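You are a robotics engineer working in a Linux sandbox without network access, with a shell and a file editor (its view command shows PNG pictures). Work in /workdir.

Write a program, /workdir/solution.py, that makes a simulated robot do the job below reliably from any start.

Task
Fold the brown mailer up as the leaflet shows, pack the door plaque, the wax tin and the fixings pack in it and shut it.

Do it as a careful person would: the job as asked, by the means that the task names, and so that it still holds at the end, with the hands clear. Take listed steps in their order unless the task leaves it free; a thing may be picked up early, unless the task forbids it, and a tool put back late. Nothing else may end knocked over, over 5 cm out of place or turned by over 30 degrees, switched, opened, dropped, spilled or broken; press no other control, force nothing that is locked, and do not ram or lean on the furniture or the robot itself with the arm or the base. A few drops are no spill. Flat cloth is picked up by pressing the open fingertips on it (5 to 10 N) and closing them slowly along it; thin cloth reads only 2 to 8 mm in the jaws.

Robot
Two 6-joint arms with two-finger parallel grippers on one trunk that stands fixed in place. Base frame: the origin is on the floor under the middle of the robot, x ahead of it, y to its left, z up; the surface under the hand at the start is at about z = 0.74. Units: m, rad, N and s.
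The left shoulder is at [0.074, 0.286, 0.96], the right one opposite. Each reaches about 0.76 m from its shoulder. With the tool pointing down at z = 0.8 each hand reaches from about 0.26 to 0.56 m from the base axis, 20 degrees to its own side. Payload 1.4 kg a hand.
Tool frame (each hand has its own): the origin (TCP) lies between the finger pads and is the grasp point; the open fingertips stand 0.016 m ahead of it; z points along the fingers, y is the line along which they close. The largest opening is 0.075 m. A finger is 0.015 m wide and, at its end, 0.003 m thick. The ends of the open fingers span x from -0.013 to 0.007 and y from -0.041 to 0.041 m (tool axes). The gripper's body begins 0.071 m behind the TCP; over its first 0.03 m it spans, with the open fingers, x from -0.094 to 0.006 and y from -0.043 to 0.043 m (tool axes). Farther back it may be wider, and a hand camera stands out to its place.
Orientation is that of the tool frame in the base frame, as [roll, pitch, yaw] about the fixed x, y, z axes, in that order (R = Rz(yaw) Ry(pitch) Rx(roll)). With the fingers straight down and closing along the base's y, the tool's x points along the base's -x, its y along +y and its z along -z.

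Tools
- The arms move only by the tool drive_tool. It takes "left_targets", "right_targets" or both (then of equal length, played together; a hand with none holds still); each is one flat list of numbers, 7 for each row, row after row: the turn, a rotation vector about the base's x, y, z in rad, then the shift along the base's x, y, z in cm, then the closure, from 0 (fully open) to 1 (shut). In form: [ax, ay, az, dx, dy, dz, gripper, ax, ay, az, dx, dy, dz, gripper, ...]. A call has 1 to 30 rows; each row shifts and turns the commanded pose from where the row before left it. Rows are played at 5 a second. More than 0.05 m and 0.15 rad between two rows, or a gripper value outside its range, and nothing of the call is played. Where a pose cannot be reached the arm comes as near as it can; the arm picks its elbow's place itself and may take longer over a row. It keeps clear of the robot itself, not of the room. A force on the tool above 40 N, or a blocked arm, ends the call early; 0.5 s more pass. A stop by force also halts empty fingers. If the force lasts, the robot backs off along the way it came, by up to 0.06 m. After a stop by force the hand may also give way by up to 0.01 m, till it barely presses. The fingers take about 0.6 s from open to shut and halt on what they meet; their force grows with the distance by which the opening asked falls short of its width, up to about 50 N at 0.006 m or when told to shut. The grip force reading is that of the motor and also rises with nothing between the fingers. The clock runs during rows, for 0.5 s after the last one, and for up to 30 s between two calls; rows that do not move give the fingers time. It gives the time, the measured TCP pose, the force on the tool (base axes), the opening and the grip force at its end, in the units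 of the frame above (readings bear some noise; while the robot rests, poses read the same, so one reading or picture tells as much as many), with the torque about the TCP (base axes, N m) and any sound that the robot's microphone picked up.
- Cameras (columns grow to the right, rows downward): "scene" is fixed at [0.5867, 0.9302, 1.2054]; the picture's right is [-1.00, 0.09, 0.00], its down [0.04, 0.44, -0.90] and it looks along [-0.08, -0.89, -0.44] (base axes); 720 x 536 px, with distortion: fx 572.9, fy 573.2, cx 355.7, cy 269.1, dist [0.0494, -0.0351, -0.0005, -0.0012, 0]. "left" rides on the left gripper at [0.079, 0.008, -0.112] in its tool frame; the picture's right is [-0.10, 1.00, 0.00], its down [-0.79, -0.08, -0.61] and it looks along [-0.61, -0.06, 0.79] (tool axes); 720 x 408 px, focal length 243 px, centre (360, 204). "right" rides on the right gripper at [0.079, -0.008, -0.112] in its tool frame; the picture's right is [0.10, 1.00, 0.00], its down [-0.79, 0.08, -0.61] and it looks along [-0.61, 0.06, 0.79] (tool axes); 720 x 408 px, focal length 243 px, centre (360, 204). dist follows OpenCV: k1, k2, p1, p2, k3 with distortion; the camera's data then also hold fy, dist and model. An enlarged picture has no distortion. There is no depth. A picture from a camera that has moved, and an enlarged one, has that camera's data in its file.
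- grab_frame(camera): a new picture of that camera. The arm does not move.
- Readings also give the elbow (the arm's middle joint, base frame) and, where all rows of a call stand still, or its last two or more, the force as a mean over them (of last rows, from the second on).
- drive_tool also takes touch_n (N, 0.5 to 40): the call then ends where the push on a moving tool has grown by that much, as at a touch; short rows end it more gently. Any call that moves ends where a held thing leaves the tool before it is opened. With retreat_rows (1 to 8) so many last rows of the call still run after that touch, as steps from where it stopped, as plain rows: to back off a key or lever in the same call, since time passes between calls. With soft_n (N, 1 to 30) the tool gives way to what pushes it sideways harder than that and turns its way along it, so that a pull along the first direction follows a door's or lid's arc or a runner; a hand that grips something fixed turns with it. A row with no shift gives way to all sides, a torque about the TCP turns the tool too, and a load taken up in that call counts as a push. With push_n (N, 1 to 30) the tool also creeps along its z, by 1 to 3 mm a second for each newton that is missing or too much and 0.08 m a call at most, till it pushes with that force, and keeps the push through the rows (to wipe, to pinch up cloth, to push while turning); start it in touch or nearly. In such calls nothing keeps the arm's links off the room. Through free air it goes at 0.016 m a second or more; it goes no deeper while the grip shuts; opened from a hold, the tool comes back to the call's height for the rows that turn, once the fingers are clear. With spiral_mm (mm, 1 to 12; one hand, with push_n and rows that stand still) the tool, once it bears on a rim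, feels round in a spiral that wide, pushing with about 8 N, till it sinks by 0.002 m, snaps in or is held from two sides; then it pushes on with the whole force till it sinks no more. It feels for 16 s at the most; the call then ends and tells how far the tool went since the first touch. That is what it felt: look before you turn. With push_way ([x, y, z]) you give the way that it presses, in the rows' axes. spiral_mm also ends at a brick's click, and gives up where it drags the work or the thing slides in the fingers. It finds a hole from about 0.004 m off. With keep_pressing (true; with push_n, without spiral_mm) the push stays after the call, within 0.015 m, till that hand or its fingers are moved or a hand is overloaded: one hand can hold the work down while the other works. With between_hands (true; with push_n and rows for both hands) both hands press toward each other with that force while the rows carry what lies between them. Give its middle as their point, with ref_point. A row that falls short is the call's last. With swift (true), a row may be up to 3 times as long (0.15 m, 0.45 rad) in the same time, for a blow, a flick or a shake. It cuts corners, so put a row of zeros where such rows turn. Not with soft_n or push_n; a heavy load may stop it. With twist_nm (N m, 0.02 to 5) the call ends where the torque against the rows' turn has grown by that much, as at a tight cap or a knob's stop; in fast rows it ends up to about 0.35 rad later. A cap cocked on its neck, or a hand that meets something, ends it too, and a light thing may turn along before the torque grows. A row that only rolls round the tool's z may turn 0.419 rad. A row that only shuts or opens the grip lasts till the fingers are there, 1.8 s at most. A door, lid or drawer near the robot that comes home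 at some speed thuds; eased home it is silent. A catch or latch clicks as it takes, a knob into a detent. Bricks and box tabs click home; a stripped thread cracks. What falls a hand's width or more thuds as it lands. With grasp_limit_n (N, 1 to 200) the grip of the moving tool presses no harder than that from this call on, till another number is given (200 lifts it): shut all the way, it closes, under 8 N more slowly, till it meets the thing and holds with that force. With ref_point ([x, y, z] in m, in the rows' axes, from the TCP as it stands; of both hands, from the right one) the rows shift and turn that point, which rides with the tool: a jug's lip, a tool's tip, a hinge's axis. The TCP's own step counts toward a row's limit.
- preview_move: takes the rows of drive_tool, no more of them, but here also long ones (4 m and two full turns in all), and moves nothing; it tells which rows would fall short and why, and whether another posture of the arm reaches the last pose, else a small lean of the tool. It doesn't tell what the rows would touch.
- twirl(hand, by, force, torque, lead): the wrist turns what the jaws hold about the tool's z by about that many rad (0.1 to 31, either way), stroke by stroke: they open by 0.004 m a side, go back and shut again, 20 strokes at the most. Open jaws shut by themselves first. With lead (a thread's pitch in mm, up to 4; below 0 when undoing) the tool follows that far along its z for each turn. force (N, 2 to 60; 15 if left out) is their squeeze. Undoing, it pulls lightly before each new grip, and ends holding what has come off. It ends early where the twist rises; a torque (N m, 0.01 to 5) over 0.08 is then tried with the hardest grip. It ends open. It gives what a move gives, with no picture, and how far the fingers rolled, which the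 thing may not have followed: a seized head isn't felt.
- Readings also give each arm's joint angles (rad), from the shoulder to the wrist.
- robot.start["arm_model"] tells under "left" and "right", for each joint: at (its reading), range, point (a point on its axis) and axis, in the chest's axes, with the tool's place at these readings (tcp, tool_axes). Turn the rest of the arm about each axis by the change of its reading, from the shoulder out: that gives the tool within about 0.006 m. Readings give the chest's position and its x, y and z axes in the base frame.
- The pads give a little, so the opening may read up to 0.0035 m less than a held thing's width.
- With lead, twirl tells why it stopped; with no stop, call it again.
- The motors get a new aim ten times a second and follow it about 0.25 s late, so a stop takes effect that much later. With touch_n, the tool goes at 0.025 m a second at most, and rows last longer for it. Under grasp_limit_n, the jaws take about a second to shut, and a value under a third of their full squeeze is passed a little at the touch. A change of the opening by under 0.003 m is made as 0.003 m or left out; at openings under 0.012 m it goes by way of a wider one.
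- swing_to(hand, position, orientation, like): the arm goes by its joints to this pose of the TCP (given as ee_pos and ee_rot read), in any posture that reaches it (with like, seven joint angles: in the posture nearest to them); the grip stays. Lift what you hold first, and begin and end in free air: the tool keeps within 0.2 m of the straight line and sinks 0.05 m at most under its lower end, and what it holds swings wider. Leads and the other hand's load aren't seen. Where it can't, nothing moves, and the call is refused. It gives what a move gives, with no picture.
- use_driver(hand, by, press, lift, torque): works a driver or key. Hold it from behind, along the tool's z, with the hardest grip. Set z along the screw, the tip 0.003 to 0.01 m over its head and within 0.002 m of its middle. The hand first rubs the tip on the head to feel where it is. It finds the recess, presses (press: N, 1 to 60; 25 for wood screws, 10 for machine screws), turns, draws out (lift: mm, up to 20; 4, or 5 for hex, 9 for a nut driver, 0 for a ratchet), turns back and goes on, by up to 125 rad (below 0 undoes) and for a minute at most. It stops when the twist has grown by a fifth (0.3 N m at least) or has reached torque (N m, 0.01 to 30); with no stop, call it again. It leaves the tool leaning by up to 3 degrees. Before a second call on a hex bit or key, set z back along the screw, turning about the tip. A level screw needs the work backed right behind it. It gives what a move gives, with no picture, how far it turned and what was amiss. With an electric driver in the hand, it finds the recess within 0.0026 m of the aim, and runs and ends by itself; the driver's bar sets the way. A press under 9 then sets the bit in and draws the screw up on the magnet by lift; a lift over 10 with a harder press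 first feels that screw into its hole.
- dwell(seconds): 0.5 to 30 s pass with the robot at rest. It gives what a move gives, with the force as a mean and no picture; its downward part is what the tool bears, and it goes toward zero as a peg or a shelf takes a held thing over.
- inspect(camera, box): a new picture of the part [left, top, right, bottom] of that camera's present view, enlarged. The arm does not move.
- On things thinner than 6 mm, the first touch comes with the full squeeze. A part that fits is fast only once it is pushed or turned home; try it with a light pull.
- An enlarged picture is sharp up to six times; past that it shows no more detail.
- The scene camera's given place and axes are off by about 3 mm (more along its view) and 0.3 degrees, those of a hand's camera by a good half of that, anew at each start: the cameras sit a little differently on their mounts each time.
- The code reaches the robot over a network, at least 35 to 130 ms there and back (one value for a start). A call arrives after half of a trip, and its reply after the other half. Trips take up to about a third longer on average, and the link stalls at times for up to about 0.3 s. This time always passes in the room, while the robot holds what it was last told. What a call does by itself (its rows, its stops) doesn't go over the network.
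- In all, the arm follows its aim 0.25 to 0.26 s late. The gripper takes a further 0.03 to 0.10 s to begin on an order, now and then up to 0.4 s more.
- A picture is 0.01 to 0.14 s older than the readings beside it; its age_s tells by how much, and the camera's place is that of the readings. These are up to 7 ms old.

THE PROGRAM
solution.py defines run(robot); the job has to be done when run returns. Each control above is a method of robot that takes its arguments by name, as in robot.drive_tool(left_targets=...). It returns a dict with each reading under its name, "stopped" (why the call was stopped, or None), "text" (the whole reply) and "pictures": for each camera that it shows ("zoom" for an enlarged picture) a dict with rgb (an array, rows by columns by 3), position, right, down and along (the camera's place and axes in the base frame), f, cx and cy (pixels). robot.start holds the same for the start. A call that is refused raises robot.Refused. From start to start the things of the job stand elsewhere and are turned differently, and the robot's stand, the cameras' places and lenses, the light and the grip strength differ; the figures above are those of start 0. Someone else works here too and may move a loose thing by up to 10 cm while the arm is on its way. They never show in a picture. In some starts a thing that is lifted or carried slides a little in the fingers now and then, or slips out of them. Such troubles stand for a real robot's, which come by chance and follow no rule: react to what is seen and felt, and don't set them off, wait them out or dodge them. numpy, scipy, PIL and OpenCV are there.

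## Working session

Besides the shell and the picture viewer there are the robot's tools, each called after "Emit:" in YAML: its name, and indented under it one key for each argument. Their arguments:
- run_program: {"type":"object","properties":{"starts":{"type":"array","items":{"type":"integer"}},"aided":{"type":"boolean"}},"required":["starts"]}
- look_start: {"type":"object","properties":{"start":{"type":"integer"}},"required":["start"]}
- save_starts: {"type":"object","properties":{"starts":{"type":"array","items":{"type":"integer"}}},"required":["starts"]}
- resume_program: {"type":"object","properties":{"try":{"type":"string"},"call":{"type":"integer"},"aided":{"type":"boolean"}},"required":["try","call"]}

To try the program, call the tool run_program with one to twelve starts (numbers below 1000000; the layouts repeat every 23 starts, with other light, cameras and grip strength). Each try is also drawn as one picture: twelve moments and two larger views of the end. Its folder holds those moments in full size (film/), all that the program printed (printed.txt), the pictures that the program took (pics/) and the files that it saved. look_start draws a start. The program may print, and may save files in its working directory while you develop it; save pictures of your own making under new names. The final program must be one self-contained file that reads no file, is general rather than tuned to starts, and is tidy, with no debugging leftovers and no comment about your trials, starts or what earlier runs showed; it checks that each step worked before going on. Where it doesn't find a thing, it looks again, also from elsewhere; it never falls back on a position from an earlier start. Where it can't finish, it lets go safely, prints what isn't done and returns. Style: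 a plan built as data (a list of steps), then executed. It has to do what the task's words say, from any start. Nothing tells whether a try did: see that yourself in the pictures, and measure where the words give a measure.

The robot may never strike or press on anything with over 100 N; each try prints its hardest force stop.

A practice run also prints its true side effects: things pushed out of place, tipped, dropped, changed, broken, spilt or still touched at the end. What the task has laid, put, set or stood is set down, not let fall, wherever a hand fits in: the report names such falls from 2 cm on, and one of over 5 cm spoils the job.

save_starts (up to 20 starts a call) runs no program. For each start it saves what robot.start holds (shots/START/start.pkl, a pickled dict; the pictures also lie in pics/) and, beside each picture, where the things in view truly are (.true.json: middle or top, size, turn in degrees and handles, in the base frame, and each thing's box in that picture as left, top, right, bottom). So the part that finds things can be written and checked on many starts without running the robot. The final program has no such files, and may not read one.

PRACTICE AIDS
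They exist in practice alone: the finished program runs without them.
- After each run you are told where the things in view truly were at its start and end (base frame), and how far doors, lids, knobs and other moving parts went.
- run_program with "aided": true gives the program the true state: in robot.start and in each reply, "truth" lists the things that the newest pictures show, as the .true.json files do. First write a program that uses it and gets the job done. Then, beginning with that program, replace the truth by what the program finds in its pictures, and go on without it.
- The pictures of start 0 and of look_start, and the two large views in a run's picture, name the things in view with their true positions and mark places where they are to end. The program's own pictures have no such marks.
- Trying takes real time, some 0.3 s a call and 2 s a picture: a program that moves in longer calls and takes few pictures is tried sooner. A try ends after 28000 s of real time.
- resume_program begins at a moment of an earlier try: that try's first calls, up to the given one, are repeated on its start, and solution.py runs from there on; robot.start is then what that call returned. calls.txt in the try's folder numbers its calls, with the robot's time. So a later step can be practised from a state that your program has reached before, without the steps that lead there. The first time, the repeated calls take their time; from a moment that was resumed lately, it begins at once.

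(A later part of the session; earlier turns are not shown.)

```bash
cd /workdir && sed -n 1,330p dev/steps.py
```

```text
def leaning(heading, lean, side):
    """Fingers that point down, lean toward a heading (rad) and sideways (degrees), and close across that heading."""
    ahead = turn(UP * heading)[:, 0]
    return turn(ahead * np.radians(side)) @ turn(cross(ahead, UP) * np.radians(lean)) @ frame(-UP, -ahead)


def arc(m, hinge, panel, point, angles, axes, moment=0.0, step=0.012):
    """Waypoints that keep the fingertips on a point of a panel while a crease folds through these angles."""
    parent, way, crease, _ = PANELS[hinge]
    ways = []
    for angle, twist in zip(angles, np.broadcast_to(moment, len(angles))):
        tip = m.bent({hinge: angle}).at(point(angle) if callable(point) else point, panel)
        swing = cross(m.along([way[1], -way[0], 0], parent), tip - m.at([way[0] * crease, way[1] * crease, 0], parent))
        ways.append(Way(tip, axes(angle), force=swing * twist / (swing @ swing), step=step))
    return ways


def sweep(start, end, pitch):
    """Angles from just past start to end, at most pitch apart."""
    return np.linspace(start, end, max(2, int(np.ceil(abs(end - start) / pitch)) + 1))[1:]


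class Job(Hands):
    """The steps of the plan."""

    def find_mailer(self):
        self.home("left", "right")
        views = [self.eyes.view(name) for name in ("scene", *HANDS)[:1 + 2 * self.attempt]]
        self.mailer = find_blank(views)
        self.look()

    def survey(self, hand):
        """Look at the blank from many sides, to learn how far the hand is from where it reads."""
        body, arm = self.body, self.body.arms[hand]
        self.home(HANDS[hand == "left"])
        for pose in SURVEY[hand]:
            tip, axes = self.mailer.at([0, 55, 0]) + pose[:3] + UP * 0.02 * self.attempt, WORLD.tool(*pose[3:])
            for shift in (0, 0.05, -0.05, 0.1):
                place = tip + unit((tip - arm.points[0]) * [1, 1, 0]) * shift
                q = arm.at_ease(place, axes)
                if q is not None and 0.8 < q[2] < 2.35 and body.clearance(hand, q[None], 0).min() > 0.035:
                    self.fly(hand, place, axes)
                    self.look(extra=hand)
                    break
            if self.eyes.count(hand) >= 7:
                break
        self.home(hand)
        self.note("free", hand)
        if self.eyes.count(hand) < 5:
            raise Trouble(f"the {hand} camera does not see the blank well")

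    def drag(self, point, places, force):
        """Press a fingertip on the card and draw it through these places."""
        body, tip = self.body, self.mailer.at([*point, HALF_CARD])
        places, body.obstacles = [np.r_[place[:2], tip[2]] for place in places], []

        def room(roll):
            joints = [body.arms["left"].reach(place + UP * 0.015, self.easy("left", place, roll))[0] for place in [tip] + places]
            return min(body.clearance("left", np.array(joints), 0)[:, 3:].min(), 0.025)

        roll, ways = max((0, 0.8, -0.8, 1.5, -1.5), key=room), []
        self.pin("left", tuple(point), self.easy("left", tip, roll), force, (0, 0, 0.03))
        for place in places:
            pull = (unit(place - tip) * 0.45 - UP) * force
            ways += [Way(force=pull)] * (not ways) + [Way(place, self.easy("left", place, roll), force=pull, step=0.016)]
            tip = place
        body.move(left=ways + [Way(force=-UP * force)])
        self.note("dragged", "left")
        self.release("left")

    def shift(self, goal):
        """Slide the flat blank without turning it; the card follows the finger only in part."""
        m = self.mailer
        way = np.r_[goal - m.centre[:2], 0]
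        way *= min(1.35, 0.17 / np.linalg.norm(way))
        point = np.array([-20, 30]) - (m.axes.T @ way)[:2] * 150
        self.drag(point, [m.at([*point, 0]) + way], 12)
        self.mailer = Mailer(m.centre + way / 1.35, m.yaw)

    def swivel(self, by):
        """Turn the flat blank by drawing its left wing round the point on which its weight lets it pivot."""
        m = self.mailer
        point, pivot = ((-108, 243) if by > 0 else (-145, 205)), m.at([90, -40, 0])
        lever, by = m.at([*point, 0]) - pivot, np.clip(by * 1.35, -12, 22)
        self.drag(point, [pivot + turn(UP * np.radians(a)) @ lever for a in np.linspace(0, by, 4)[1:]], 8)
        self.mailer = Mailer(pivot + turn(UP * np.radians(by / 1.35)) @ (m.centre - pivot), m.yaw + by / 1.35)

    def lay_out(self, x, y, yaw):
        """Bring the flat blank to where both hands can work on it."""
        self.home("right")
        for _ in range(22):
            m = self.mailer
            turning = abs(yaw - m.yaw) > 3
            goal = np.array([np.interp(m.yaw, [-60, -35], ends) for ends in ((0.35, x + 0.01), (0.29, y))] if turning else [x, y])
            if np.linalg.norm(goal - m.centre[:2]) > (0.045 if turning else 0.008):
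                self.shift(goal)
            elif turning:
                self.swivel(yaw - m.yaw)
            else:
                return
            self.look()

    def pin_base(self):
        self.pin("right", (-30, -25), self.mailer.tool(94, 44, -90), 18, (0, 0, 0.04))

    def raise_lid(self):
        """Bend the flat lid up by the tuck's edge with the tip of an open finger, till its crease takes a set."""
        self.pin_base()
        self.look()
        body, m = self.body, self.mailer
        out = m.along([0, 1, 0])
        axes = frame(-UP - 0.1 * out, m.along([-1, 0, 0]))
        across = axes[:, 1] * np.sign(axes[:, 1] @ out) * OPEN / 2

        def stance(part, effort=1.0, down=0.0):
            back, lid, tuck, slant = [np.interp(part, [0, 1, 2], [0, *values]) for values in ((6, 1), (14, 32), (8, 8.5), (0.23, 0.26))]
            bent = m.bent({"back": back, "lid": lid, "tuck": tuck})
            force = bent.along([0, -1, slant], "tuck") * np.interp(part, [0.2, 1], [7, 10.5]) * effort - UP * down
            return Way(bent.at([-55, 336, -1.2], "tuck") - across, axes, force=np.r_[force, cross(across, force)],
                       step=np.interp(part, [0.04, 0.2, 0.6], [0.001, 0.003, 0.006]))

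        first = stance(0)
        self.fly("left", first.tip + out * 0.011 + UP * 0.016, axes, 0)
        body.settle("left")
        body.move(left=[Way(first.tip + out * 0.011, step=0.003), Way(force=-UP * 2), Way()])
        self.note("down", "left")
        body.move(left=[Way(first.tip, step=0.003)] + [stance(0, effort, 2.5) for effort in np.linspace(0, 1, 5)] + [Way()])
        self.note("in", "left")
        body.move(left=[stance(0, down=1.2), stance(0)] + [stance(part) for part in (0.04, 0.2, 0.6, 1)])
        self.note("yield", "left")
        body.move(left=[stance(part) for part in (1.5, 2)])
        body.wait(4)
        self.note("held", "left", "right")
        rest = stance(0.6, 0)
        body.move(left=[stance(1, 0.6), rest, Way(rest.tip + out * 0.02, frame(-UP + 0.1 * out, axes[:, 0])), Way(rest.tip + out * 0.02 + UP * 0.03)])
        body.sync("left")
        self.look({"back": 0, "lid": 9, "tuck": 1})
        self.note("free", "left")

    def stand_back(self):
        """Slip a finger under the tuck and swing lid and back wall up."""
        self.pin_base()
        body, m, point = self.body, self.mailer, (-72, 305, -5)

        def axes(angle):
            return m.tool(np.interp(angle, [10, 85], [-10, -35]), 26, -90)

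        start, under = m.angles["back"], min(12, (m.at([0, 305, 0], "tuck")[2] - TABLE) * 1000 - 6)
        self.fly("left", m.at([-107, 305, -under], "tuck"), axes(start))
        body.move(left=[Way(m.at([-72, 305, -under], "tuck"))])
        body.move(left=[Way(m.bent({"lid": 22}).at(point, "tuck"), force=UP)] +
                  arc(m.bent({"lid": 30, "tuck": 2}), "back", "tuck", point, sweep(start, 90, 15), axes, 0.3, 0.016))
        self.note("up", "left")
        body.wait(3)
        ways = arc(m.bent({"lid": 14}), "back", "tuck", point, (85, 65, 42), axes, 0, 0.02)
        body.move(left=ways + [Way(ways[-1].tip + m.along([-0.03, 0.02, 0]))])
        self.release("right")
        self.look({"back": 45, "lid": 12, "tuck": 1})
        self.note("free", "left")

    def overfold(self, hand, wall, point, axes, top):
        """Push a standing wall well past upright and hold it there, so that it springs back to nearly upright."""
        body, m = self.body, self.mailer
        angles = sweep(m.angles[wall], top, 10)
        body.move(**{hand: arc(m, wall, wall, point, [m.angles[wall] + 2], axes) +
                     arc(m, wall, wall, point, angles, axes, np.interp(angles, [135, 148], [0.3, 0.6]), 0.008)})
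        body.settle(hand, within=0.002)
        body.wait(8)
        self.note("held", "left", "right")
        body.move(**{hand: arc(m, wall, wall, point, np.linspace(top - 10, 0.6 * top - 8, 4), axes)})

    def fold_back(self):
        body, m, point = self.body, self.mailer, (0, 130, -4)

        def axes(angle):
            return m.tool(-64, np.interp(angle, [60, 150], [32, 70]), -80)

        self.pin("right", (25, -53), m.tool(92, 42, -90), 18, (0, -0.03, 0.04))
        first = m.bent({"back": m.angles["back"] - 8}).at(point, "back")
        self.fly("left", first + m.along([-0.02, 0.075, 0.025]), axes(m.angles["back"]))
        body.move(left=[Way(first + m.along([-0.01, 0.04, 0.01]), step=0.02), Way(first)])
        self.note("behind", "left")
        self.overfold("left", "back", point, axes, 151)
        self.back_off("left", (-0.01, 0.05, 0.04))
        self.release("right")
        self.look({"back": 88, "lid": 0, "tuck": 0, "left back ear": -20, "right back ear": -20})
        self.note("free", "left")

    def crease_front(self, place, top=38):
        """Pin the front wall and swing the box up by its tuck, so that the front crease takes a set; set it down at place."""
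        body, m = self.body, self.mailer

        def stance(angle, height=314, pull=1.0):
            reared = m.tipped((0, -66.4, 0), m.along([np.radians(angle), 0, 0]))
            axes = turn(m.along([np.radians(angle + m.angles["back"] + m.angles["lid"] - 90), 0, 0])) @ m.tool(0, 48, 0)
            return Way(reared.at([-5, height, 0], "tuck"), axes, force=reared.along(UP) * pull * np.interp(angle, [0, 14], [0, 2.8]))

        self.pin("right", (40, -85), m.tool(92, 46, -90), 14, (0, -0.05, 0.04))
        first = stance(0, 360)
        self.fly("left", first.tip, first.axes, 0.2)
        body.move(left=[stance(0), Way(grip=1)], squeeze=20)
        self.note("grasp", "left", "right")
        body.move(left=[stance(angle) for angle in np.linspace(0, top, 5)[1:]])
        body.wait(4)
        self.note("reared", "left", "right")
        body.move(left=[stance(angle, pull=0.3) for angle in (top * 0.8, top * 0.6)])
        self.release("right")
        body.move(left=[stance(angle, pull=0.2) for angle in (top * 0.3, 0)])
        m = self.mailer = Mailer(place, m.yaw, m.angles)
        body.move(left=[stance(0), Way(), Way(grip=0.4), stance(0, 365)])
        self.look({"front": 19})
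        self.note("free", "left", "right")

    def fold_front(self):
        body, m, arm = self.body, self.mailer, self.body.arms["right"]

        def axes(angle):
            return m.tool(95, 46, 90)

        def point(angle):
            """Till the wall is as steep as the finger's back, its edge rides on one spot of that."""
            return np.array([27, -139.5, -1.5]) + turn([np.radians(min(angle - 56, 0)), 0, 0]) @ [0, 17.5, -2.5]

        self.pin("left", (-65, 8), m.tool(15, 82, 15), 22, (-0.02, -0.01, 0.1), above=0.03)
        start = m.at([27, -150, 16])
        self.fly("right", start, axes(0))
        if m.angles["front"] < 30:
            body.move(right=[Way(np.r_[start[:2], TABLE], step=0.004), Way(force=-UP * 2.5), Way()])
            self.note("table", "right")
            low, under = arm.pose()[0][2] + 0.006, m.at(point(m.angles["front"]), "front")
            body.move(right=[Way(np.r_[start[:2], low], force=np.zeros(3)), Way(np.r_[under[:2], low], step=0.008)])
        self.overfold("right", "front", point, axes, 136)
        self.back_off("right", (0, -0.05, 0.03))
        self.release("left")
        self.look({"front": 76})
        self.note("free", "right")

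    def slide(self, hold, places, leave=None):
        """Slide the box by its front wall through these places; leave is the way to go from it then."""
        hand = hold[0]
        self.hold_front(*hold)
        if not self.body.arms[HANDS[hand == "left"]].busy:
            self.home(HANDS[hand == "left"])
        m, ways = self.mailer, []
        for place in places[-1:] if self.attempt and abs(m.yaw - places[-1][2]) < 30 else places:
            for x, y, yaw in np.linspace(np.r_[m.centre[:2], m.yaw], place, 5)[1:]:
                m = Mailer((x, y), yaw, m.angles)
                ways.append(self.on_front(hand, m))
        self.body.move(**{hand: ways})
        self.mailer = m
        self.note("there", hand)
        if leave:
            self.release(hand)
        self.look()
        if leave:
            self.back_off(hand, leave)
        self.note("free", hand)

    def fold_ear(self, side, wall, early, late, top):
        """Sweep an ear round with one finger; early and late are the hand's attitudes at the start and the end."""
        body, m, sign, ear = self.body, self.mailer, SIDES[side], f"{side} {wall} ear"
        if side == "left":
            self.pin("right", (70, -5), m.tool(160, 42, 90), 18, (0.1, 0, 0.08))
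        else:
            self.release("right")
            self.pin("left", (-40, -10), m.tool(20, 65, 0), 16, (0, 0.03, 0.12))

        def stance(angle, moment=0.1):
            upright = m.bent({wall: np.interp(angle, [30, 100], [m.angles[wall], 84])})
            point = (sign * 151, (1 if wall == "back" else -1) * np.interp(angle, [30, 120], [92, 82]), -4)
            axes = m.tool(*np.add(early, np.subtract(late, early) * np.clip(angle / 128, 0, 1)))
            return arc(upright, ear, ear, point, [angle], lambda _: axes, moment, 0.009)[0]

        start, top = m.angles[ear], top + 6 * self.attempt
        first, behind = stance(start, 0), -unit(m.along(UP, ear) * [1, 1, 0])
        self.fly(side, first.tip + behind * 0.036 + UP * 0.008, first.axes)
        body.move(**{side: [Way(first.tip + behind * 0.015)]})
        body.settle(side, within=0.002)
        body.move(**{side: [first] + [stance(angle) for angle in sweep(start, top, 14)]})
        body.wait(6)
        self.note("top", side)
        ways = [stance(angle, 0) for angle in np.linspace(top - 15, 70, 4)]
        body.move(**{side: ways + [Way(ways[-1].tip - ways[-1].axes[:, 2] * 0.03)]})
        self.look({ear: 84})
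        self.note("free", side)

    def raise_side(self, side, hold):
        """Tip the box up by its front wall, slip a finger under the side and push that up."""
        self.hold_front(*hold)
        body, m, sign, holder = self.body, self.mailer, SIDES[side], hold[0]
        wall, panel, point = side + " outer", side + " inner", (sign * 238, -30, -4)

        def axes(angle):
            return m.tool(90 + sign * np.interp(angle, [0, 90], [76, 83]), 42, sign * 90)

        start = m.angles[wall]
        under = m.at([sign * 238, -30, 9]) if start < 12 else m.at([sign * 238, -30, -14], panel)
        self.fly(side, under + m.along([sign * 0.05, -0.005, 0.015 * (start < 12)]), axes(start))
        if start < 12:
            body.move(**{holder: [self.on_front(holder, m, lift=0.025), self.on_front(holder, m, lift=0.05)]})
            body.move(**{side: [Way(under + m.along([sign * 0.03, 0, 0.002])), Way(under)]})
            self.note("under", side, holder)
            body.move(**{holder: [self.on_front(holder, m, lift=0.025), self.on_front(holder, m), self.on_front(holder, m, press=5)],
                         side: arc(m, wall, panel, point, (5, 8, 10), axes, 0.1)})
        else:
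            body.move(**{side: [Way(under)], holder: [self.on_front(holder, m, press=5)]})
        body.move(**{side: arc(m, wall, panel, point, sweep(max(start, 10), 90, 14), axes, 0.2, 0.014)})
        body.wait(6)
        self.note("up", side, holder)
        ways = arc(m, wall, panel, point, (75, 60, 42), axes, 0, 0.016)
        body.move(**{side: ways + [Way(ways[-1].tip + m.along([sign * 0.04, 0, 0]))]})
        self.look({wall: 42})
        self.note("free", side)

    def right_back(self, hold):
        """Hook a finger over the tuck and draw the back wall upright."""
        self.hold_front(*hold)
        body, m = self.body, self.mailer

        def stance(angle, height=312):
            return Way(m.bent({"back": angle}).at([-50, height, -14], "tuck"), m.tool(78, np.interp(angle, [55, 95], [56, 68]), 0), step=0.02)

        start = m.angles["back"] - 3
        first = stance(start, 355)
        self.fly("left", first.tip, first.axes)
        body.move(left=[stance(angle) for angle in np.linspace(start, 94 + 3 * self.attempt, 4)])
        self.note("drawn", "left")
        body.move(left=[stance(82), stance(74), stance(74, 360)])
```

```bash
cd /workdir && sed -n 330,641p dev/steps.py
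```

```text
        body.move(left=[stance(82), stance(74), stance(74, 360)])
        self.look({"back": 87, "lid": 2})
        self.note("free", "left")

    def roll_side(self, side, hold=None):
        """Push the inner wall over the top with one finger, straddle the side, and seat its tabs."""
        if hold:
            self.hold_front(*hold)
        else:
            self.hold_side(HANDS[side == "left"])
            self.release(side)
            self.look()
        body, m, sign = self.body, self.mailer, SIDES[side]
        wall, panel, out = side + " outer", side + " inner", m.along([sign, 0, 0])

        def stance(fold, moment=0.2):
            gap = np.interp(fold, [-45, -10], [0.025, 0.056])
            bent = m.bent({wall: min(90 + fold, 90), side + " top": max(fold, 0), panel: 0})
            axes = self.astride(side, 0, 0, dip=np.interp(fold, [-45, 0, 80], [42, 62, 90]), lean=np.interp(fold, [0, 80], [28, 35])).axes
            across = axes[:, 1] * np.sign(axes[:, 1] @ out) * gap / 2
            force = bent.along(UP, panel) * moment / np.interp(fold, [0, 10], [0.124, 0.051])
            return Way(bent.at([sign * 232, 5, -4], panel) + across, axes, grip_for(gap), np.r_[force, cross(-across, force)], 0.01)

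        start = m.angles[wall] - 90
        first = stance(start - 8, 0)
        self.fly(side, first.tip + out * 0.045, first.axes, first.grip)
        body.move(**{side: [first] + [stance(fold) for fold in np.linspace(start + 5, 0, 4)]})
        self.note("upright", side)
        body.move(**{side: [stance(fold) for fold in (10, 25, 40, 55, 70, 82)]})
        self.note("82", side)
        body.move(**{side: [self.astride(side, *way) for way in ((87, 70, None, 3), (86, 50, None, 3), (86, 30, None, 1), (95, 29, grip_for(0.032)))]}, squeeze=200)
        self.note("32", side)
        self.seat_tabs(side)
        body.move(**{side: [Way(), Way()]}, squeeze=40)
        body.arms[side].busy = ("side",)
        self.known.update({wall: 89, side + " top": 81, panel: 99, side + " front ear": 90, side + " back ear": 90})
        self.mailer = m.bent(self.known)
        self.note("free", side)

    def seat_tabs(self, side):
        """Pinch the doubled wall so that its tabs stand over their slots, ease the pinch, and press them in with the palm."""
        body = self.body
        body.heard = ""
        for attempt in range(6):
            body.move(**{side: [self.astride(side, 105, 28, 1), Way(), Way()]}, squeeze=200)
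            body.wait(1)
            self.note("shut", side)
            if body.arms[side].gap < 0.005:
                break
            if body.heard.count("click") >= 2:
                return body.move(**{side: [self.astride(side, 105, 22)]})
            if body.arms[side].gap > 0.0105:
                body.move(**{side: [self.astride(side, 102, 24, grip_for(0.02))]})
                continue
            body.move(**{side: [Way()] * 3}, squeeze=3)
            body.move(**{side: [self.astride(side, 105, w, force=force) for w, force in ((19, 0), (14, 3), (13, 8), (13, 12 + attempt))]})
            for _ in range(3):
                body.wait(2)
                self.note("palm", side)
                if "click" in body.heard:
                    return body.move(**{side: [self.astride(side, 105, 22)]})
            body.move(**{side: [self.astride(side, 105, 28, grip_for(0.014))]})
        raise Trouble(f"the {side} tabs do not click")

    def spot(self, view, name, near, within, allowance=0.0):
        """Where a view shows a thing, on the board or on the table, or None."""
        score, centre, heading = find_thing(view, name, near, within, BOARD + THICK)
        if score > 0.2 and (self.in_box(centre) or not on_board(view, name, centre, heading)):
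            score, centre, heading = find_thing(view, name, centre, 0.03, TABLE + THICK + 0.003 * self.in_box(centre))
        self.found(name, score, centre, heading)
        return (centre, heading) if score > THINGS[name].plain - allowance else None

    def in_box(self, point):
        return bool((np.abs((point - self.mailer.centre) @ self.mailer.axes)[:2] < [0.095, 0.06]).all())

    def locate(self, name):
        for pose in np.roll(OVER_THINGS, -self.attempt, 0):
            self.fly("right", np.array(pose[:3]), WORLD.tool(*pose[3:]))
            view = self.eyes.view("right")
            for other in THINGS:
                if other not in self.packed and other not in self.places:
                    place = self.spot(view, other, np.array([0.4, -0.1, 0]), 0.36)
                    if place:
                        self.places[other] = place
            if name in self.places:
                return
        raise Trouble(f"the {name} is not to be seen")

    def grasp_of(self, name, centre, heading):
        """A hand and its attitude on a thing: as nearly as one reaches the attitude that it needs in the box."""
        length, width, _, side, _ = THINGS[name]
        choices = [(abs(lean - 28) + 2 * abs(tilt - side / 2) + 14 * (hand == "left"), hand, way, lean, tilt) for hand in HANDS
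                   for way in heading + np.arange(0, 6.2, np.pi if length > width else np.pi / 4)
                   for lean in range(-12, 45, 8) for tilt in (side / 2, -5, 5, -10, 10, -14, 14)]
        self.body.obstacles = self.mailer.slabs()
        for _, hand, way, lean, tilt in sorted(choices):
            axes, arm = leaning(way, lean, tilt), self.body.arms[hand]
            joints = arm.at_ease(centre, axes)
            if joints is not None and self.body.clearance(hand, joints[None], width + 0.022)[0, 3:].min() > 0.008 and arm.at_ease(centre + UP * 0.045, axes) is not None:
                log("grasp", name, hand, round(np.degrees(way)), lean, tilt, np.round(joints, 2))
                return hand, axes
        raise Trouble(f"the {name} is out of reach")

    def pick(self, name):
        """Look at the thing again from just above it, since it may have been moved, then take it."""
        body, (length, width) = self.body, THINGS[name][:2]
        for _ in range(6):
            if name not in self.places:
                self.locate(name)
            expected, heading = self.places.pop(name)
            if self.in_box(expected):
                return self.packed.add(name)
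            hand, axes = self.grasp_of(name, expected, heading)
            over, arm = np.r_[expected[:2], BOARD + 0.032], body.arms[hand]
            self.home(HANDS[hand == "left"], places=ASIDE)
            self.fly(hand, over + UP * 0.022, axes, grip_for(width + 0.022))
            body.move(**{hand: [Way(over, step=0.008)]})
            body.settle(hand)
            place = self.spot(self.eyes.view(hand), name, expected, 0.11)
            if place:
                askew = (place[1] - heading + np.pi / 2) % np.pi - np.pi / 2 if length > width else 0
                if np.linalg.norm(place[0] - expected) < 0.015 and abs(askew) < 0.15:
                    break
                self.places[name] = place
            body.move(**{hand: [Way(over + UP * 0.025)]})
        else:
            raise Trouble(f"the {name} does not stay put")
        centre, axes = place[0], turn(UP * askew) @ axes
        low = centre + UP * (abs(axes[2, 1]) * (width / 2 + 0.011) - 0.006)
        body.move(**{hand: [Way(np.r_[centre[:2], centre[2] + 0.022], axes, step=0.006), Way(low + UP * 0.006, step=0.007), Way(low, step=0.003), Way(force=-UP * 2), Way()]})
        self.note("board", hand)
        floor = arm.pose()[0][2] - low[2] + centre[2] - 0.006 - 0.002
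        body.move(**{hand: [Way(np.r_[centre[:2], arm.pose()[0][2] + 0.001], force=np.zeros(3)), Way(grip=1)]}, squeeze=14)
        body.wait(0.5)
        self.note("grasp", hand)
        if abs(arm.gap - width) > 0.007:
            raise Trouble(f"the {name} is not in the hand")
        along = axes.T @ unit(cross(axes[:, 1], UP))
        arm.load = [(*along * k, width * 400) for k in np.linspace(-1, 1, 4) * (length - width * 0.7) * 500]
        arm.busy = ("thing", name, *arm.pose()[:2], floor)
        body.move(**{hand: [Way(centre + UP * 0.05)]})

    def put(self, hand, name):
        body, m, arm, (_, width, u, side, _) = self.body, self.mailer, self.body.arms[hand], THINGS[name]

        def above(w, ahead=0.0, **more):
            tilt = side + (hand == "right") * np.interp(w, [75, 112], [0, 10])
            return Way(m.at([u, 4 - ahead * 1000, w]), leaning(np.radians(m.yaw + 90), 28, tilt), **more)

        first = above(112)
        self.fly(hand, first.tip, first.axes)
        self.note("over", hand)
        if abs(arm.gap - width) > 0.007:
            raise Trouble(f"the {name} has slipped out of the hand")
        ahead = self.overhang(hand, name)
        body.move(**{hand: [above(88, ahead)]})
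        body.settle(hand, within=0.002)
        body.move(**{hand: [above(16, ahead), above(5, ahead, step=0.004), Way(force=-UP * 3), Way()]})
        self.note("down", hand)
        if abs(arm.gap - width) > 0.007:
            raise Trouble(f"the {name} has slipped out of the hand")
        arm.load, arm.busy = [], None
        body.move(**{hand: [Way(grip=grip_for(width + 0.008), force=np.zeros(3)), Way(), above(30, ahead), above(100, step=0.016)]})
        if self.spot(self.eyes.view(hand), name, m.at([u, 0, 10]), 0.05, 0.25):
            self.packed.add(name)
        self.note("free", hand)

    def put_back(self):
        """Set a held thing down where it was taken."""
        for hand, arm in self.body.arms.items():
            if arm.load:
                _, _, tip, axes, _ = arm.busy
                self.fly(hand, tip + UP * 0.05, axes)
                self.body.move(**{hand: [Way(tip, step=0.006)]})
                arm.load, arm.busy = [], None
                self.body.move(**{hand: [Way(grip=grip_for(arm.gap + 0.015)), Way(), Way(tip + UP * 0.05)]})

    def overhang(self, hand, name):
        """How far the middle of the held thing lies ahead of the fingertips, seen as if it still lay where it was taken."""
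        arm, view = self.body.arms[hand], self.eyes.view(hand)
        _, _, tip, axes, floor = arm.busy
        back = axes @ arm.pose()[1].T
        view.place, view.axes, view.balls = tip + back @ (view.place - arm.pose()[0]), back @ view.axes, (np.zeros((0, 3)), np.zeros(0))
        score, centre, _ = find_thing(view, name, tip, 0.03, floor + THICK)
        pickle.dump(dict(raw=view.raw, place=view.place, axes=view.axes, tip=tip, floor=floor, name=name), open(f"held{self.body.robot.n:04d}.pkl", "wb"))
        ahead = unit(cross(axes[:, 1], UP))
        ahead = (centre - tip) @ ahead * np.sign(ahead @ -axes[:, 0])
        log("overhang", round(score, 2), round(ahead * 1000, 1))
        return float(np.clip(ahead, -0.02, 0.02)) if score > 0.35 else 0.0

    def pack(self, name):
        if not any(arm.load for arm in self.body.arms.values()):
            for hand in HANDS:
                self.home(hand)
            self.look()
            self.pick(name)
        for hand, arm in self.body.arms.items():
            if arm.load:
                self.put(hand, name)

    def fold_wing(self, side, hold, gap=0.062):
        """Sweep a wing round with one finger while the other comes behind the lid, then squeeze it well over."""
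        self.hold_front(*hold)
        self.look()
        body, m, sign, wing = self.body, self.mailer, SIDES[side], side + " wing"
        axes = m.tool(180, 12, 0) if side == "right" else m.tool(0, 40, 180)

        def stance(out, ahead, height, push=(0, 0), gap=gap):
            across = m.along([0, 0, gap / 2], "lid")
            force = m.along([sign * push[0], 0, push[1]], "lid")
            return Way(m.at([sign * (97 + out), 139.5 + height, ahead], "lid") - across, axes, grip_for(gap), np.r_[force, cross(across, force)], 0.009)

        first = stance(50, -20, 58)
        body.move(**{hold[0]: [self.on_front(hold[0], m, press=7)]})
        self.fly(side, first.tip, axes, first.grip)
        body.settle(side, within=0.002)
        self.note("behind", side)
        ways = []
        for angle, radius, height, give in ((0, 50, 58, 0), (20, 50, 58, 8), (45, 50, 58, 11), (70, 50, 58, 11), (90, 47, 62, 6), (115, 48, 66, 0), (135, 55, 70, 0)):
            c, s = np.cos(np.radians(angle)), np.sin(np.radians(angle))
            ways += [stance(radius * c + 3 * s, radius * s - 3 * c + give, height, np.array([-s, c]) * 160 / radius * min(1, angle / 20)), Way()]
        body.move(**{side: ways})
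        self.note("135", side)
        body.move(**{side: [stance(-48, 34, 70, gap=0.046), stance(-52, 26, 70, gap=0.029), Way()]})
        body.wait(6)
        self.note("held", side)
        body.move(**{side: [stance(-36, 27, 68, gap=0.034), stance(-15, 32, 66, gap=0.044), stance(25, 34, 64, gap=0.048)]})
        self.look({wing: 89})
        self.note("free", side)

    def crease_tuck(self, hold, top=104):
        """Take the tuck by its end and roll it over."""
        self.hold_front(*hold)
        body, m = self.body, self.mailer

        def stance(angle, u=74, moment=0.0):
            axes = turn(m.along([np.radians(m.angles["back"] + m.angles["lid"] + angle - 90), 0, 0])) @ m.tool(180, 10, 0)
            return Way(m.bent({"tuck": angle}).at([u, 300, 0], "tuck"), axes, force=np.r_[0, 0, 0, m.along([moment, 0, 0])])

        start = m.angles["tuck"]
        first = stance(start, 120)
        self.fly("right", first.tip, first.axes, 0.45)
        body.move(right=[stance(start)])
        body.settle("right", within=0.002)
        body.move(right=[Way(grip=1)], squeeze=40)
        self.note("grasp", "right")
        body.move(right=[stance(angle, moment=0.26) for angle in sweep(start, top, 21)])
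        body.wait(6)
        self.note("held", "right")
        body.move(right=[stance(80), stance(58), Way(grip=0.65), Way(), stance(58, 125)])
        self.look({"tuck": 57})
        self.note("free", "right")

    def back_stop(self, gap=0.06):
        """Stand one finger on the table behind the back wall and the other against that wall's top."""
        body, m = self.body, self.mailer
        axes = m.tool(191, 32, 90)
        foot = -axes[:, 1] * np.sign(axes[2, 1]) * (gap / 2 + 0.002)
        self.fly("right", m.at([40, 95, 20]) - foot, axes, grip_for(gap))
        body.move(right=[Way(m.at([18, 90, 7]) - foot)])
        body.settle("right", within=0.002)
        body.arms["right"].busy = ("pin", None, (0.02, 0.02, 0.02))
        body.move(right=[Way(m.at([18, 81, 6]) - foot, step=0.004), Way(m.at([18, 81, -1.5]) - foot, step=0.004)] +
                  [Way(force=np.r_[-UP * force, cross(foot, -UP * force)]) for force in (3, 10)])
        self.look()
        self.note("free", "right")

    def shut_lid(self):
        """Fold the tuck between the fingertips, one on it and one on the lid, lead it in behind the front wall and press the lid down."""
        self.back_stop()
        body, m = self.body, self.mailer

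        def attitude(dip):
            axes = m.tool(90, dip, 90)
            return axes, axes[:, 1] * np.sign(axes[:, 1] @ m.along([0, 1, 0]))

        def pinching(lid, tuck, dip, push=0.0):
            bent, (axes, across) = m.bent({"lid": lid, "tuck": tuck}), attitude(dip)
            near, normal = bent.at([0, 309, -2], "tuck"), bent.along(UP, "lid")
            gap = min((bent.at([0, 269, -2], "lid") - near) @ normal / (across @ normal) + np.interp(tuck, [60, 115], [0.025, 0.002]), 0.07)
            return Way(near + across * gap / 2, axes, grip_for(gap), bent.along([0, -push, push / 4], "lid"), 0.008)

        def pressing(lid, dip, gap, along, down):
            bent, (axes, across) = m.bent({"lid": lid}), attitude(dip)
            force = bent.along([0, -along, down], "lid")
            return Way(bent.at([0, 227, -2], "lid") - across * gap / 2, axes, grip_for(gap), np.r_[force, cross(across * gap / 2, force) * (along < 4)], 0.008)

        lid, tuck = m.angles["lid"], m.angles["tuck"]
        folding = [(lid, tuck, 80), (18, 78, 83, 3), (28, 96, 84, 5), (37, 110, 80, 7), (45, 120, 73, 8), (54, 120, 66, 8)]
        closing = [(62, 61, 0.045, 7, 2), (70, 59, 0.045, 7, 3), (76, 64, 0.046, 5, 3), (80, 76, 0.05, 3, 4),
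                   (84, 86, 0.058, 1, 5), (90, 86, 0.062, 0, 6), (90, 86, 0.062, 0, 11)]
        if lid > 66 and tuck > 80:
            folding, closing = [], [way for way in closing if way[0] > min(lid, 82)]
        elif lid > 18:
            folding[:3] = [(lid, tuck, 62), (min(lid, 46), 80, 72, 3), (min(lid, 40), 96, 78, 5)]
        first = pinching(*folding[0]) if folding else pressing(lid, *closing[0][1:])
        self.fly("left", first.tip + UP * 0.03, first.axes, first.grip)
        body.settle("left", within=0.002)
        for way in folding:
            body.move(left=[pinching(*way)])
            self.note(I(way[:2]), "left")
        for way in closing:
            body.move(left=[pressing(*way)])
            self.note(str(way[:2]), "left")
        body.wait(8)
        self.back_off("left", (0, 0, 0.08))
        self.release("right")
        self.mailer = m.bent({"lid": 58, "tuck": 70})
        for hand in HANDS:
            self.fly(hand, np.array(OVER_MAILER[hand][0][:3]), WORLD.tool(*OVER_MAILER[hand][0][3:]))
        self.look({"lid": 91, "tuck": 89})
        self.note("free", "left")
```

```bash
cd /workdir && awk '/== shut the lid/{p=1} p' runs/087_start53/log.txt | cut -c1-190 | head -90; ls runs/087_start53 | head -30 | tr '\n' ' '; ls runs/087_start53/film; cat dev/vision.py | sed -n 1,10p
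```

```text
== shut the lid 
   see#595 0.68 s124/173 l107/156 r55/84  err [-3,0] 0.0 
#595 t1066 free R[7,77,22] e[4,2,-3] F[4,-4,11] gap59.8/0N | front=90 back=89 lid=-2 RI=96 LW=91 | 384,142,-96.9  
SABOTAGE 16
#599 t1078 [-2,62] L[-3,46,229] e[-3,-6,-1] F[1,0,3] gap61.9/0N | back=89 lid=-2 tuck=75 RW=91 RT=84 RI=96 LW=91 | 384,142,-97.0 tilt1 
#600 t1080 [18,78] L[-2,0,195] e[-2,-1,-4] F[0,2,3] gap58.8/0N | back=91 lid=12 tuck=84 RW=91 RT=84 RI=96 LW=91 | 384,142,-97.0  
#601 t1082 [28,96] L[-1,-9,189] e[-2,7,18] F[0,-2,13] gap55.7/0N | back=91 lid=17 tuck=82 RW=91 RT=84 RI=96 LW=91 | 384,142,-97.0  
#602 t1083 [37,110] L[-3,-9,182] e[-3,18,32] F[-1,-6,18] gap48.5/0N | back=90 lid=23 tuck=87 RW=91 RT=84 RI=96 LW=91 | 384,142,-97.0 tilt2 
#603 t1084 [45,120] L[0,11,181] e[-1,44,46] F[-3,-3,16] gap46.1/2N | back=90 lid=15 tuck=108 RW=91 RT=84 RI=96 LW=91 | 384,142,-97.0 tilt2 
#604 t1085 [54,120] L[0,12,177] e[0,52,56] F[-3,-3,14] gap43.7/3N | back=90 lid=16 tuck=117 RW=91 RT=84 RI=96 LW=91 | 384,141,-97.0 tilt2 
#605 t1086 (62, 61) L[0,12,173] e[1,58,66] F[-3,-3,16] gap43.7/4N | back=90 lid=17 tuck=124 RW=91 RT=84 RI=96 LW=91 | 384,141,-97.0 tilt2 
#606 t1088 (70, 59) L[3,-19,118] e[5,34,23] F[1,0,0] gap43.0/0N | front=90 back=90 lid=9 tuck=131 RW=90 RT=84 RI=96 LW=91 | 386,140,-96.0  
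#607 t1089 (76, 64) L[1,-49,87] e[3,8,-1] F[0,0,0] gap46.1/0N | front=90 back=90 lid=3 RT=84 RI=96 | 386,140,-96.0  
#608 t1090 (80, 76) L[0,-59,81] e[2,4,-5] F[0,-1,1] gap49.0/0N | front=90 back=90 lid=3 RT=84 RI=96 | 386,140,-96.0  
#609 t1092 (84, 86) L[-3,-77,75] e[-1,-8,-9] F[-1,-2,1] gap58.1/0N | front=90 back=90 lid=3 RT=84 RI=96 | 386,140,-96.0  
#610 t1092 (90, 86) L[-4,-87,65] e[-2,-15,-10] F[0,0,1] gap61.0/0N | front=90 back=90 lid=3 RT=84 RI=96 | 386,140,-96.0  
#611 t1093 (90, 86) L[-3,-94,59] e[-1,-23,-16] F[0,0,1] gap61.0/0N | front=90 back=90 lid=3 RT=84 RI=96 | 386,140,-96.0  
   see#621 0.57 s138/203 l46/97 r39/82 lid=86~0.22 tuck=84~0.47 err [-1,0] 0.0 lid+81 tuck+13 RW+19
   see#626 0.61 s168/235 l58/113 r51/94 lid=91~0.35 tuck=78~0.50 err [-2,0] 0.1 lid+86 tuck+8 LW-7
#626 t1120 free L[-211,-172,238] e[2,-1,0] F[-2,0,0] | back=91 lid=4 tuck=70 RW=90 RT=84 RI=96 LW=91 | 302,129,-122.0  
SAVED 626
== take the hands clear 
SAVED 630
calls.txt film film.png find0440.pkl find0448.pkl find0463.pkl find0475.pkl find0490.pkl find0501.pkl find0513.pkl held0455.pkl held0482.pkl held0508.pkl log.txt look0006.pkl look0009.pkl look0013.pkl look0017.pkl look0021.pkl look0025.pkl look0030.pkl look0033.pkl look0037.pkl look0041.pkl look0045.pkl look0056.pkl look0064.pkl look0072.pkl look0082.pkl look0090.pkl 00_0s.png
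01_40s.png
02_76s.png
03_127s.png
04_183s.png
05_258s.png
06_371s.png
07_526s.png
08_690s.png
09_857s.png
10_1002s.png
11_1130s.png


NAMES = list(PANELS)
LABELS = np.full((720, 720), -1, np.int16)
for index, (_, _, _, outline) in enumerate(PANELS.values()):
    cv2.fillPoly(LABELS, [np.round(np.add(outline, 360)).astype(np.int32)], index)


def lineage(panel):
    return [panel] + lineage(PANELS[panel][0]) if panel else []
```

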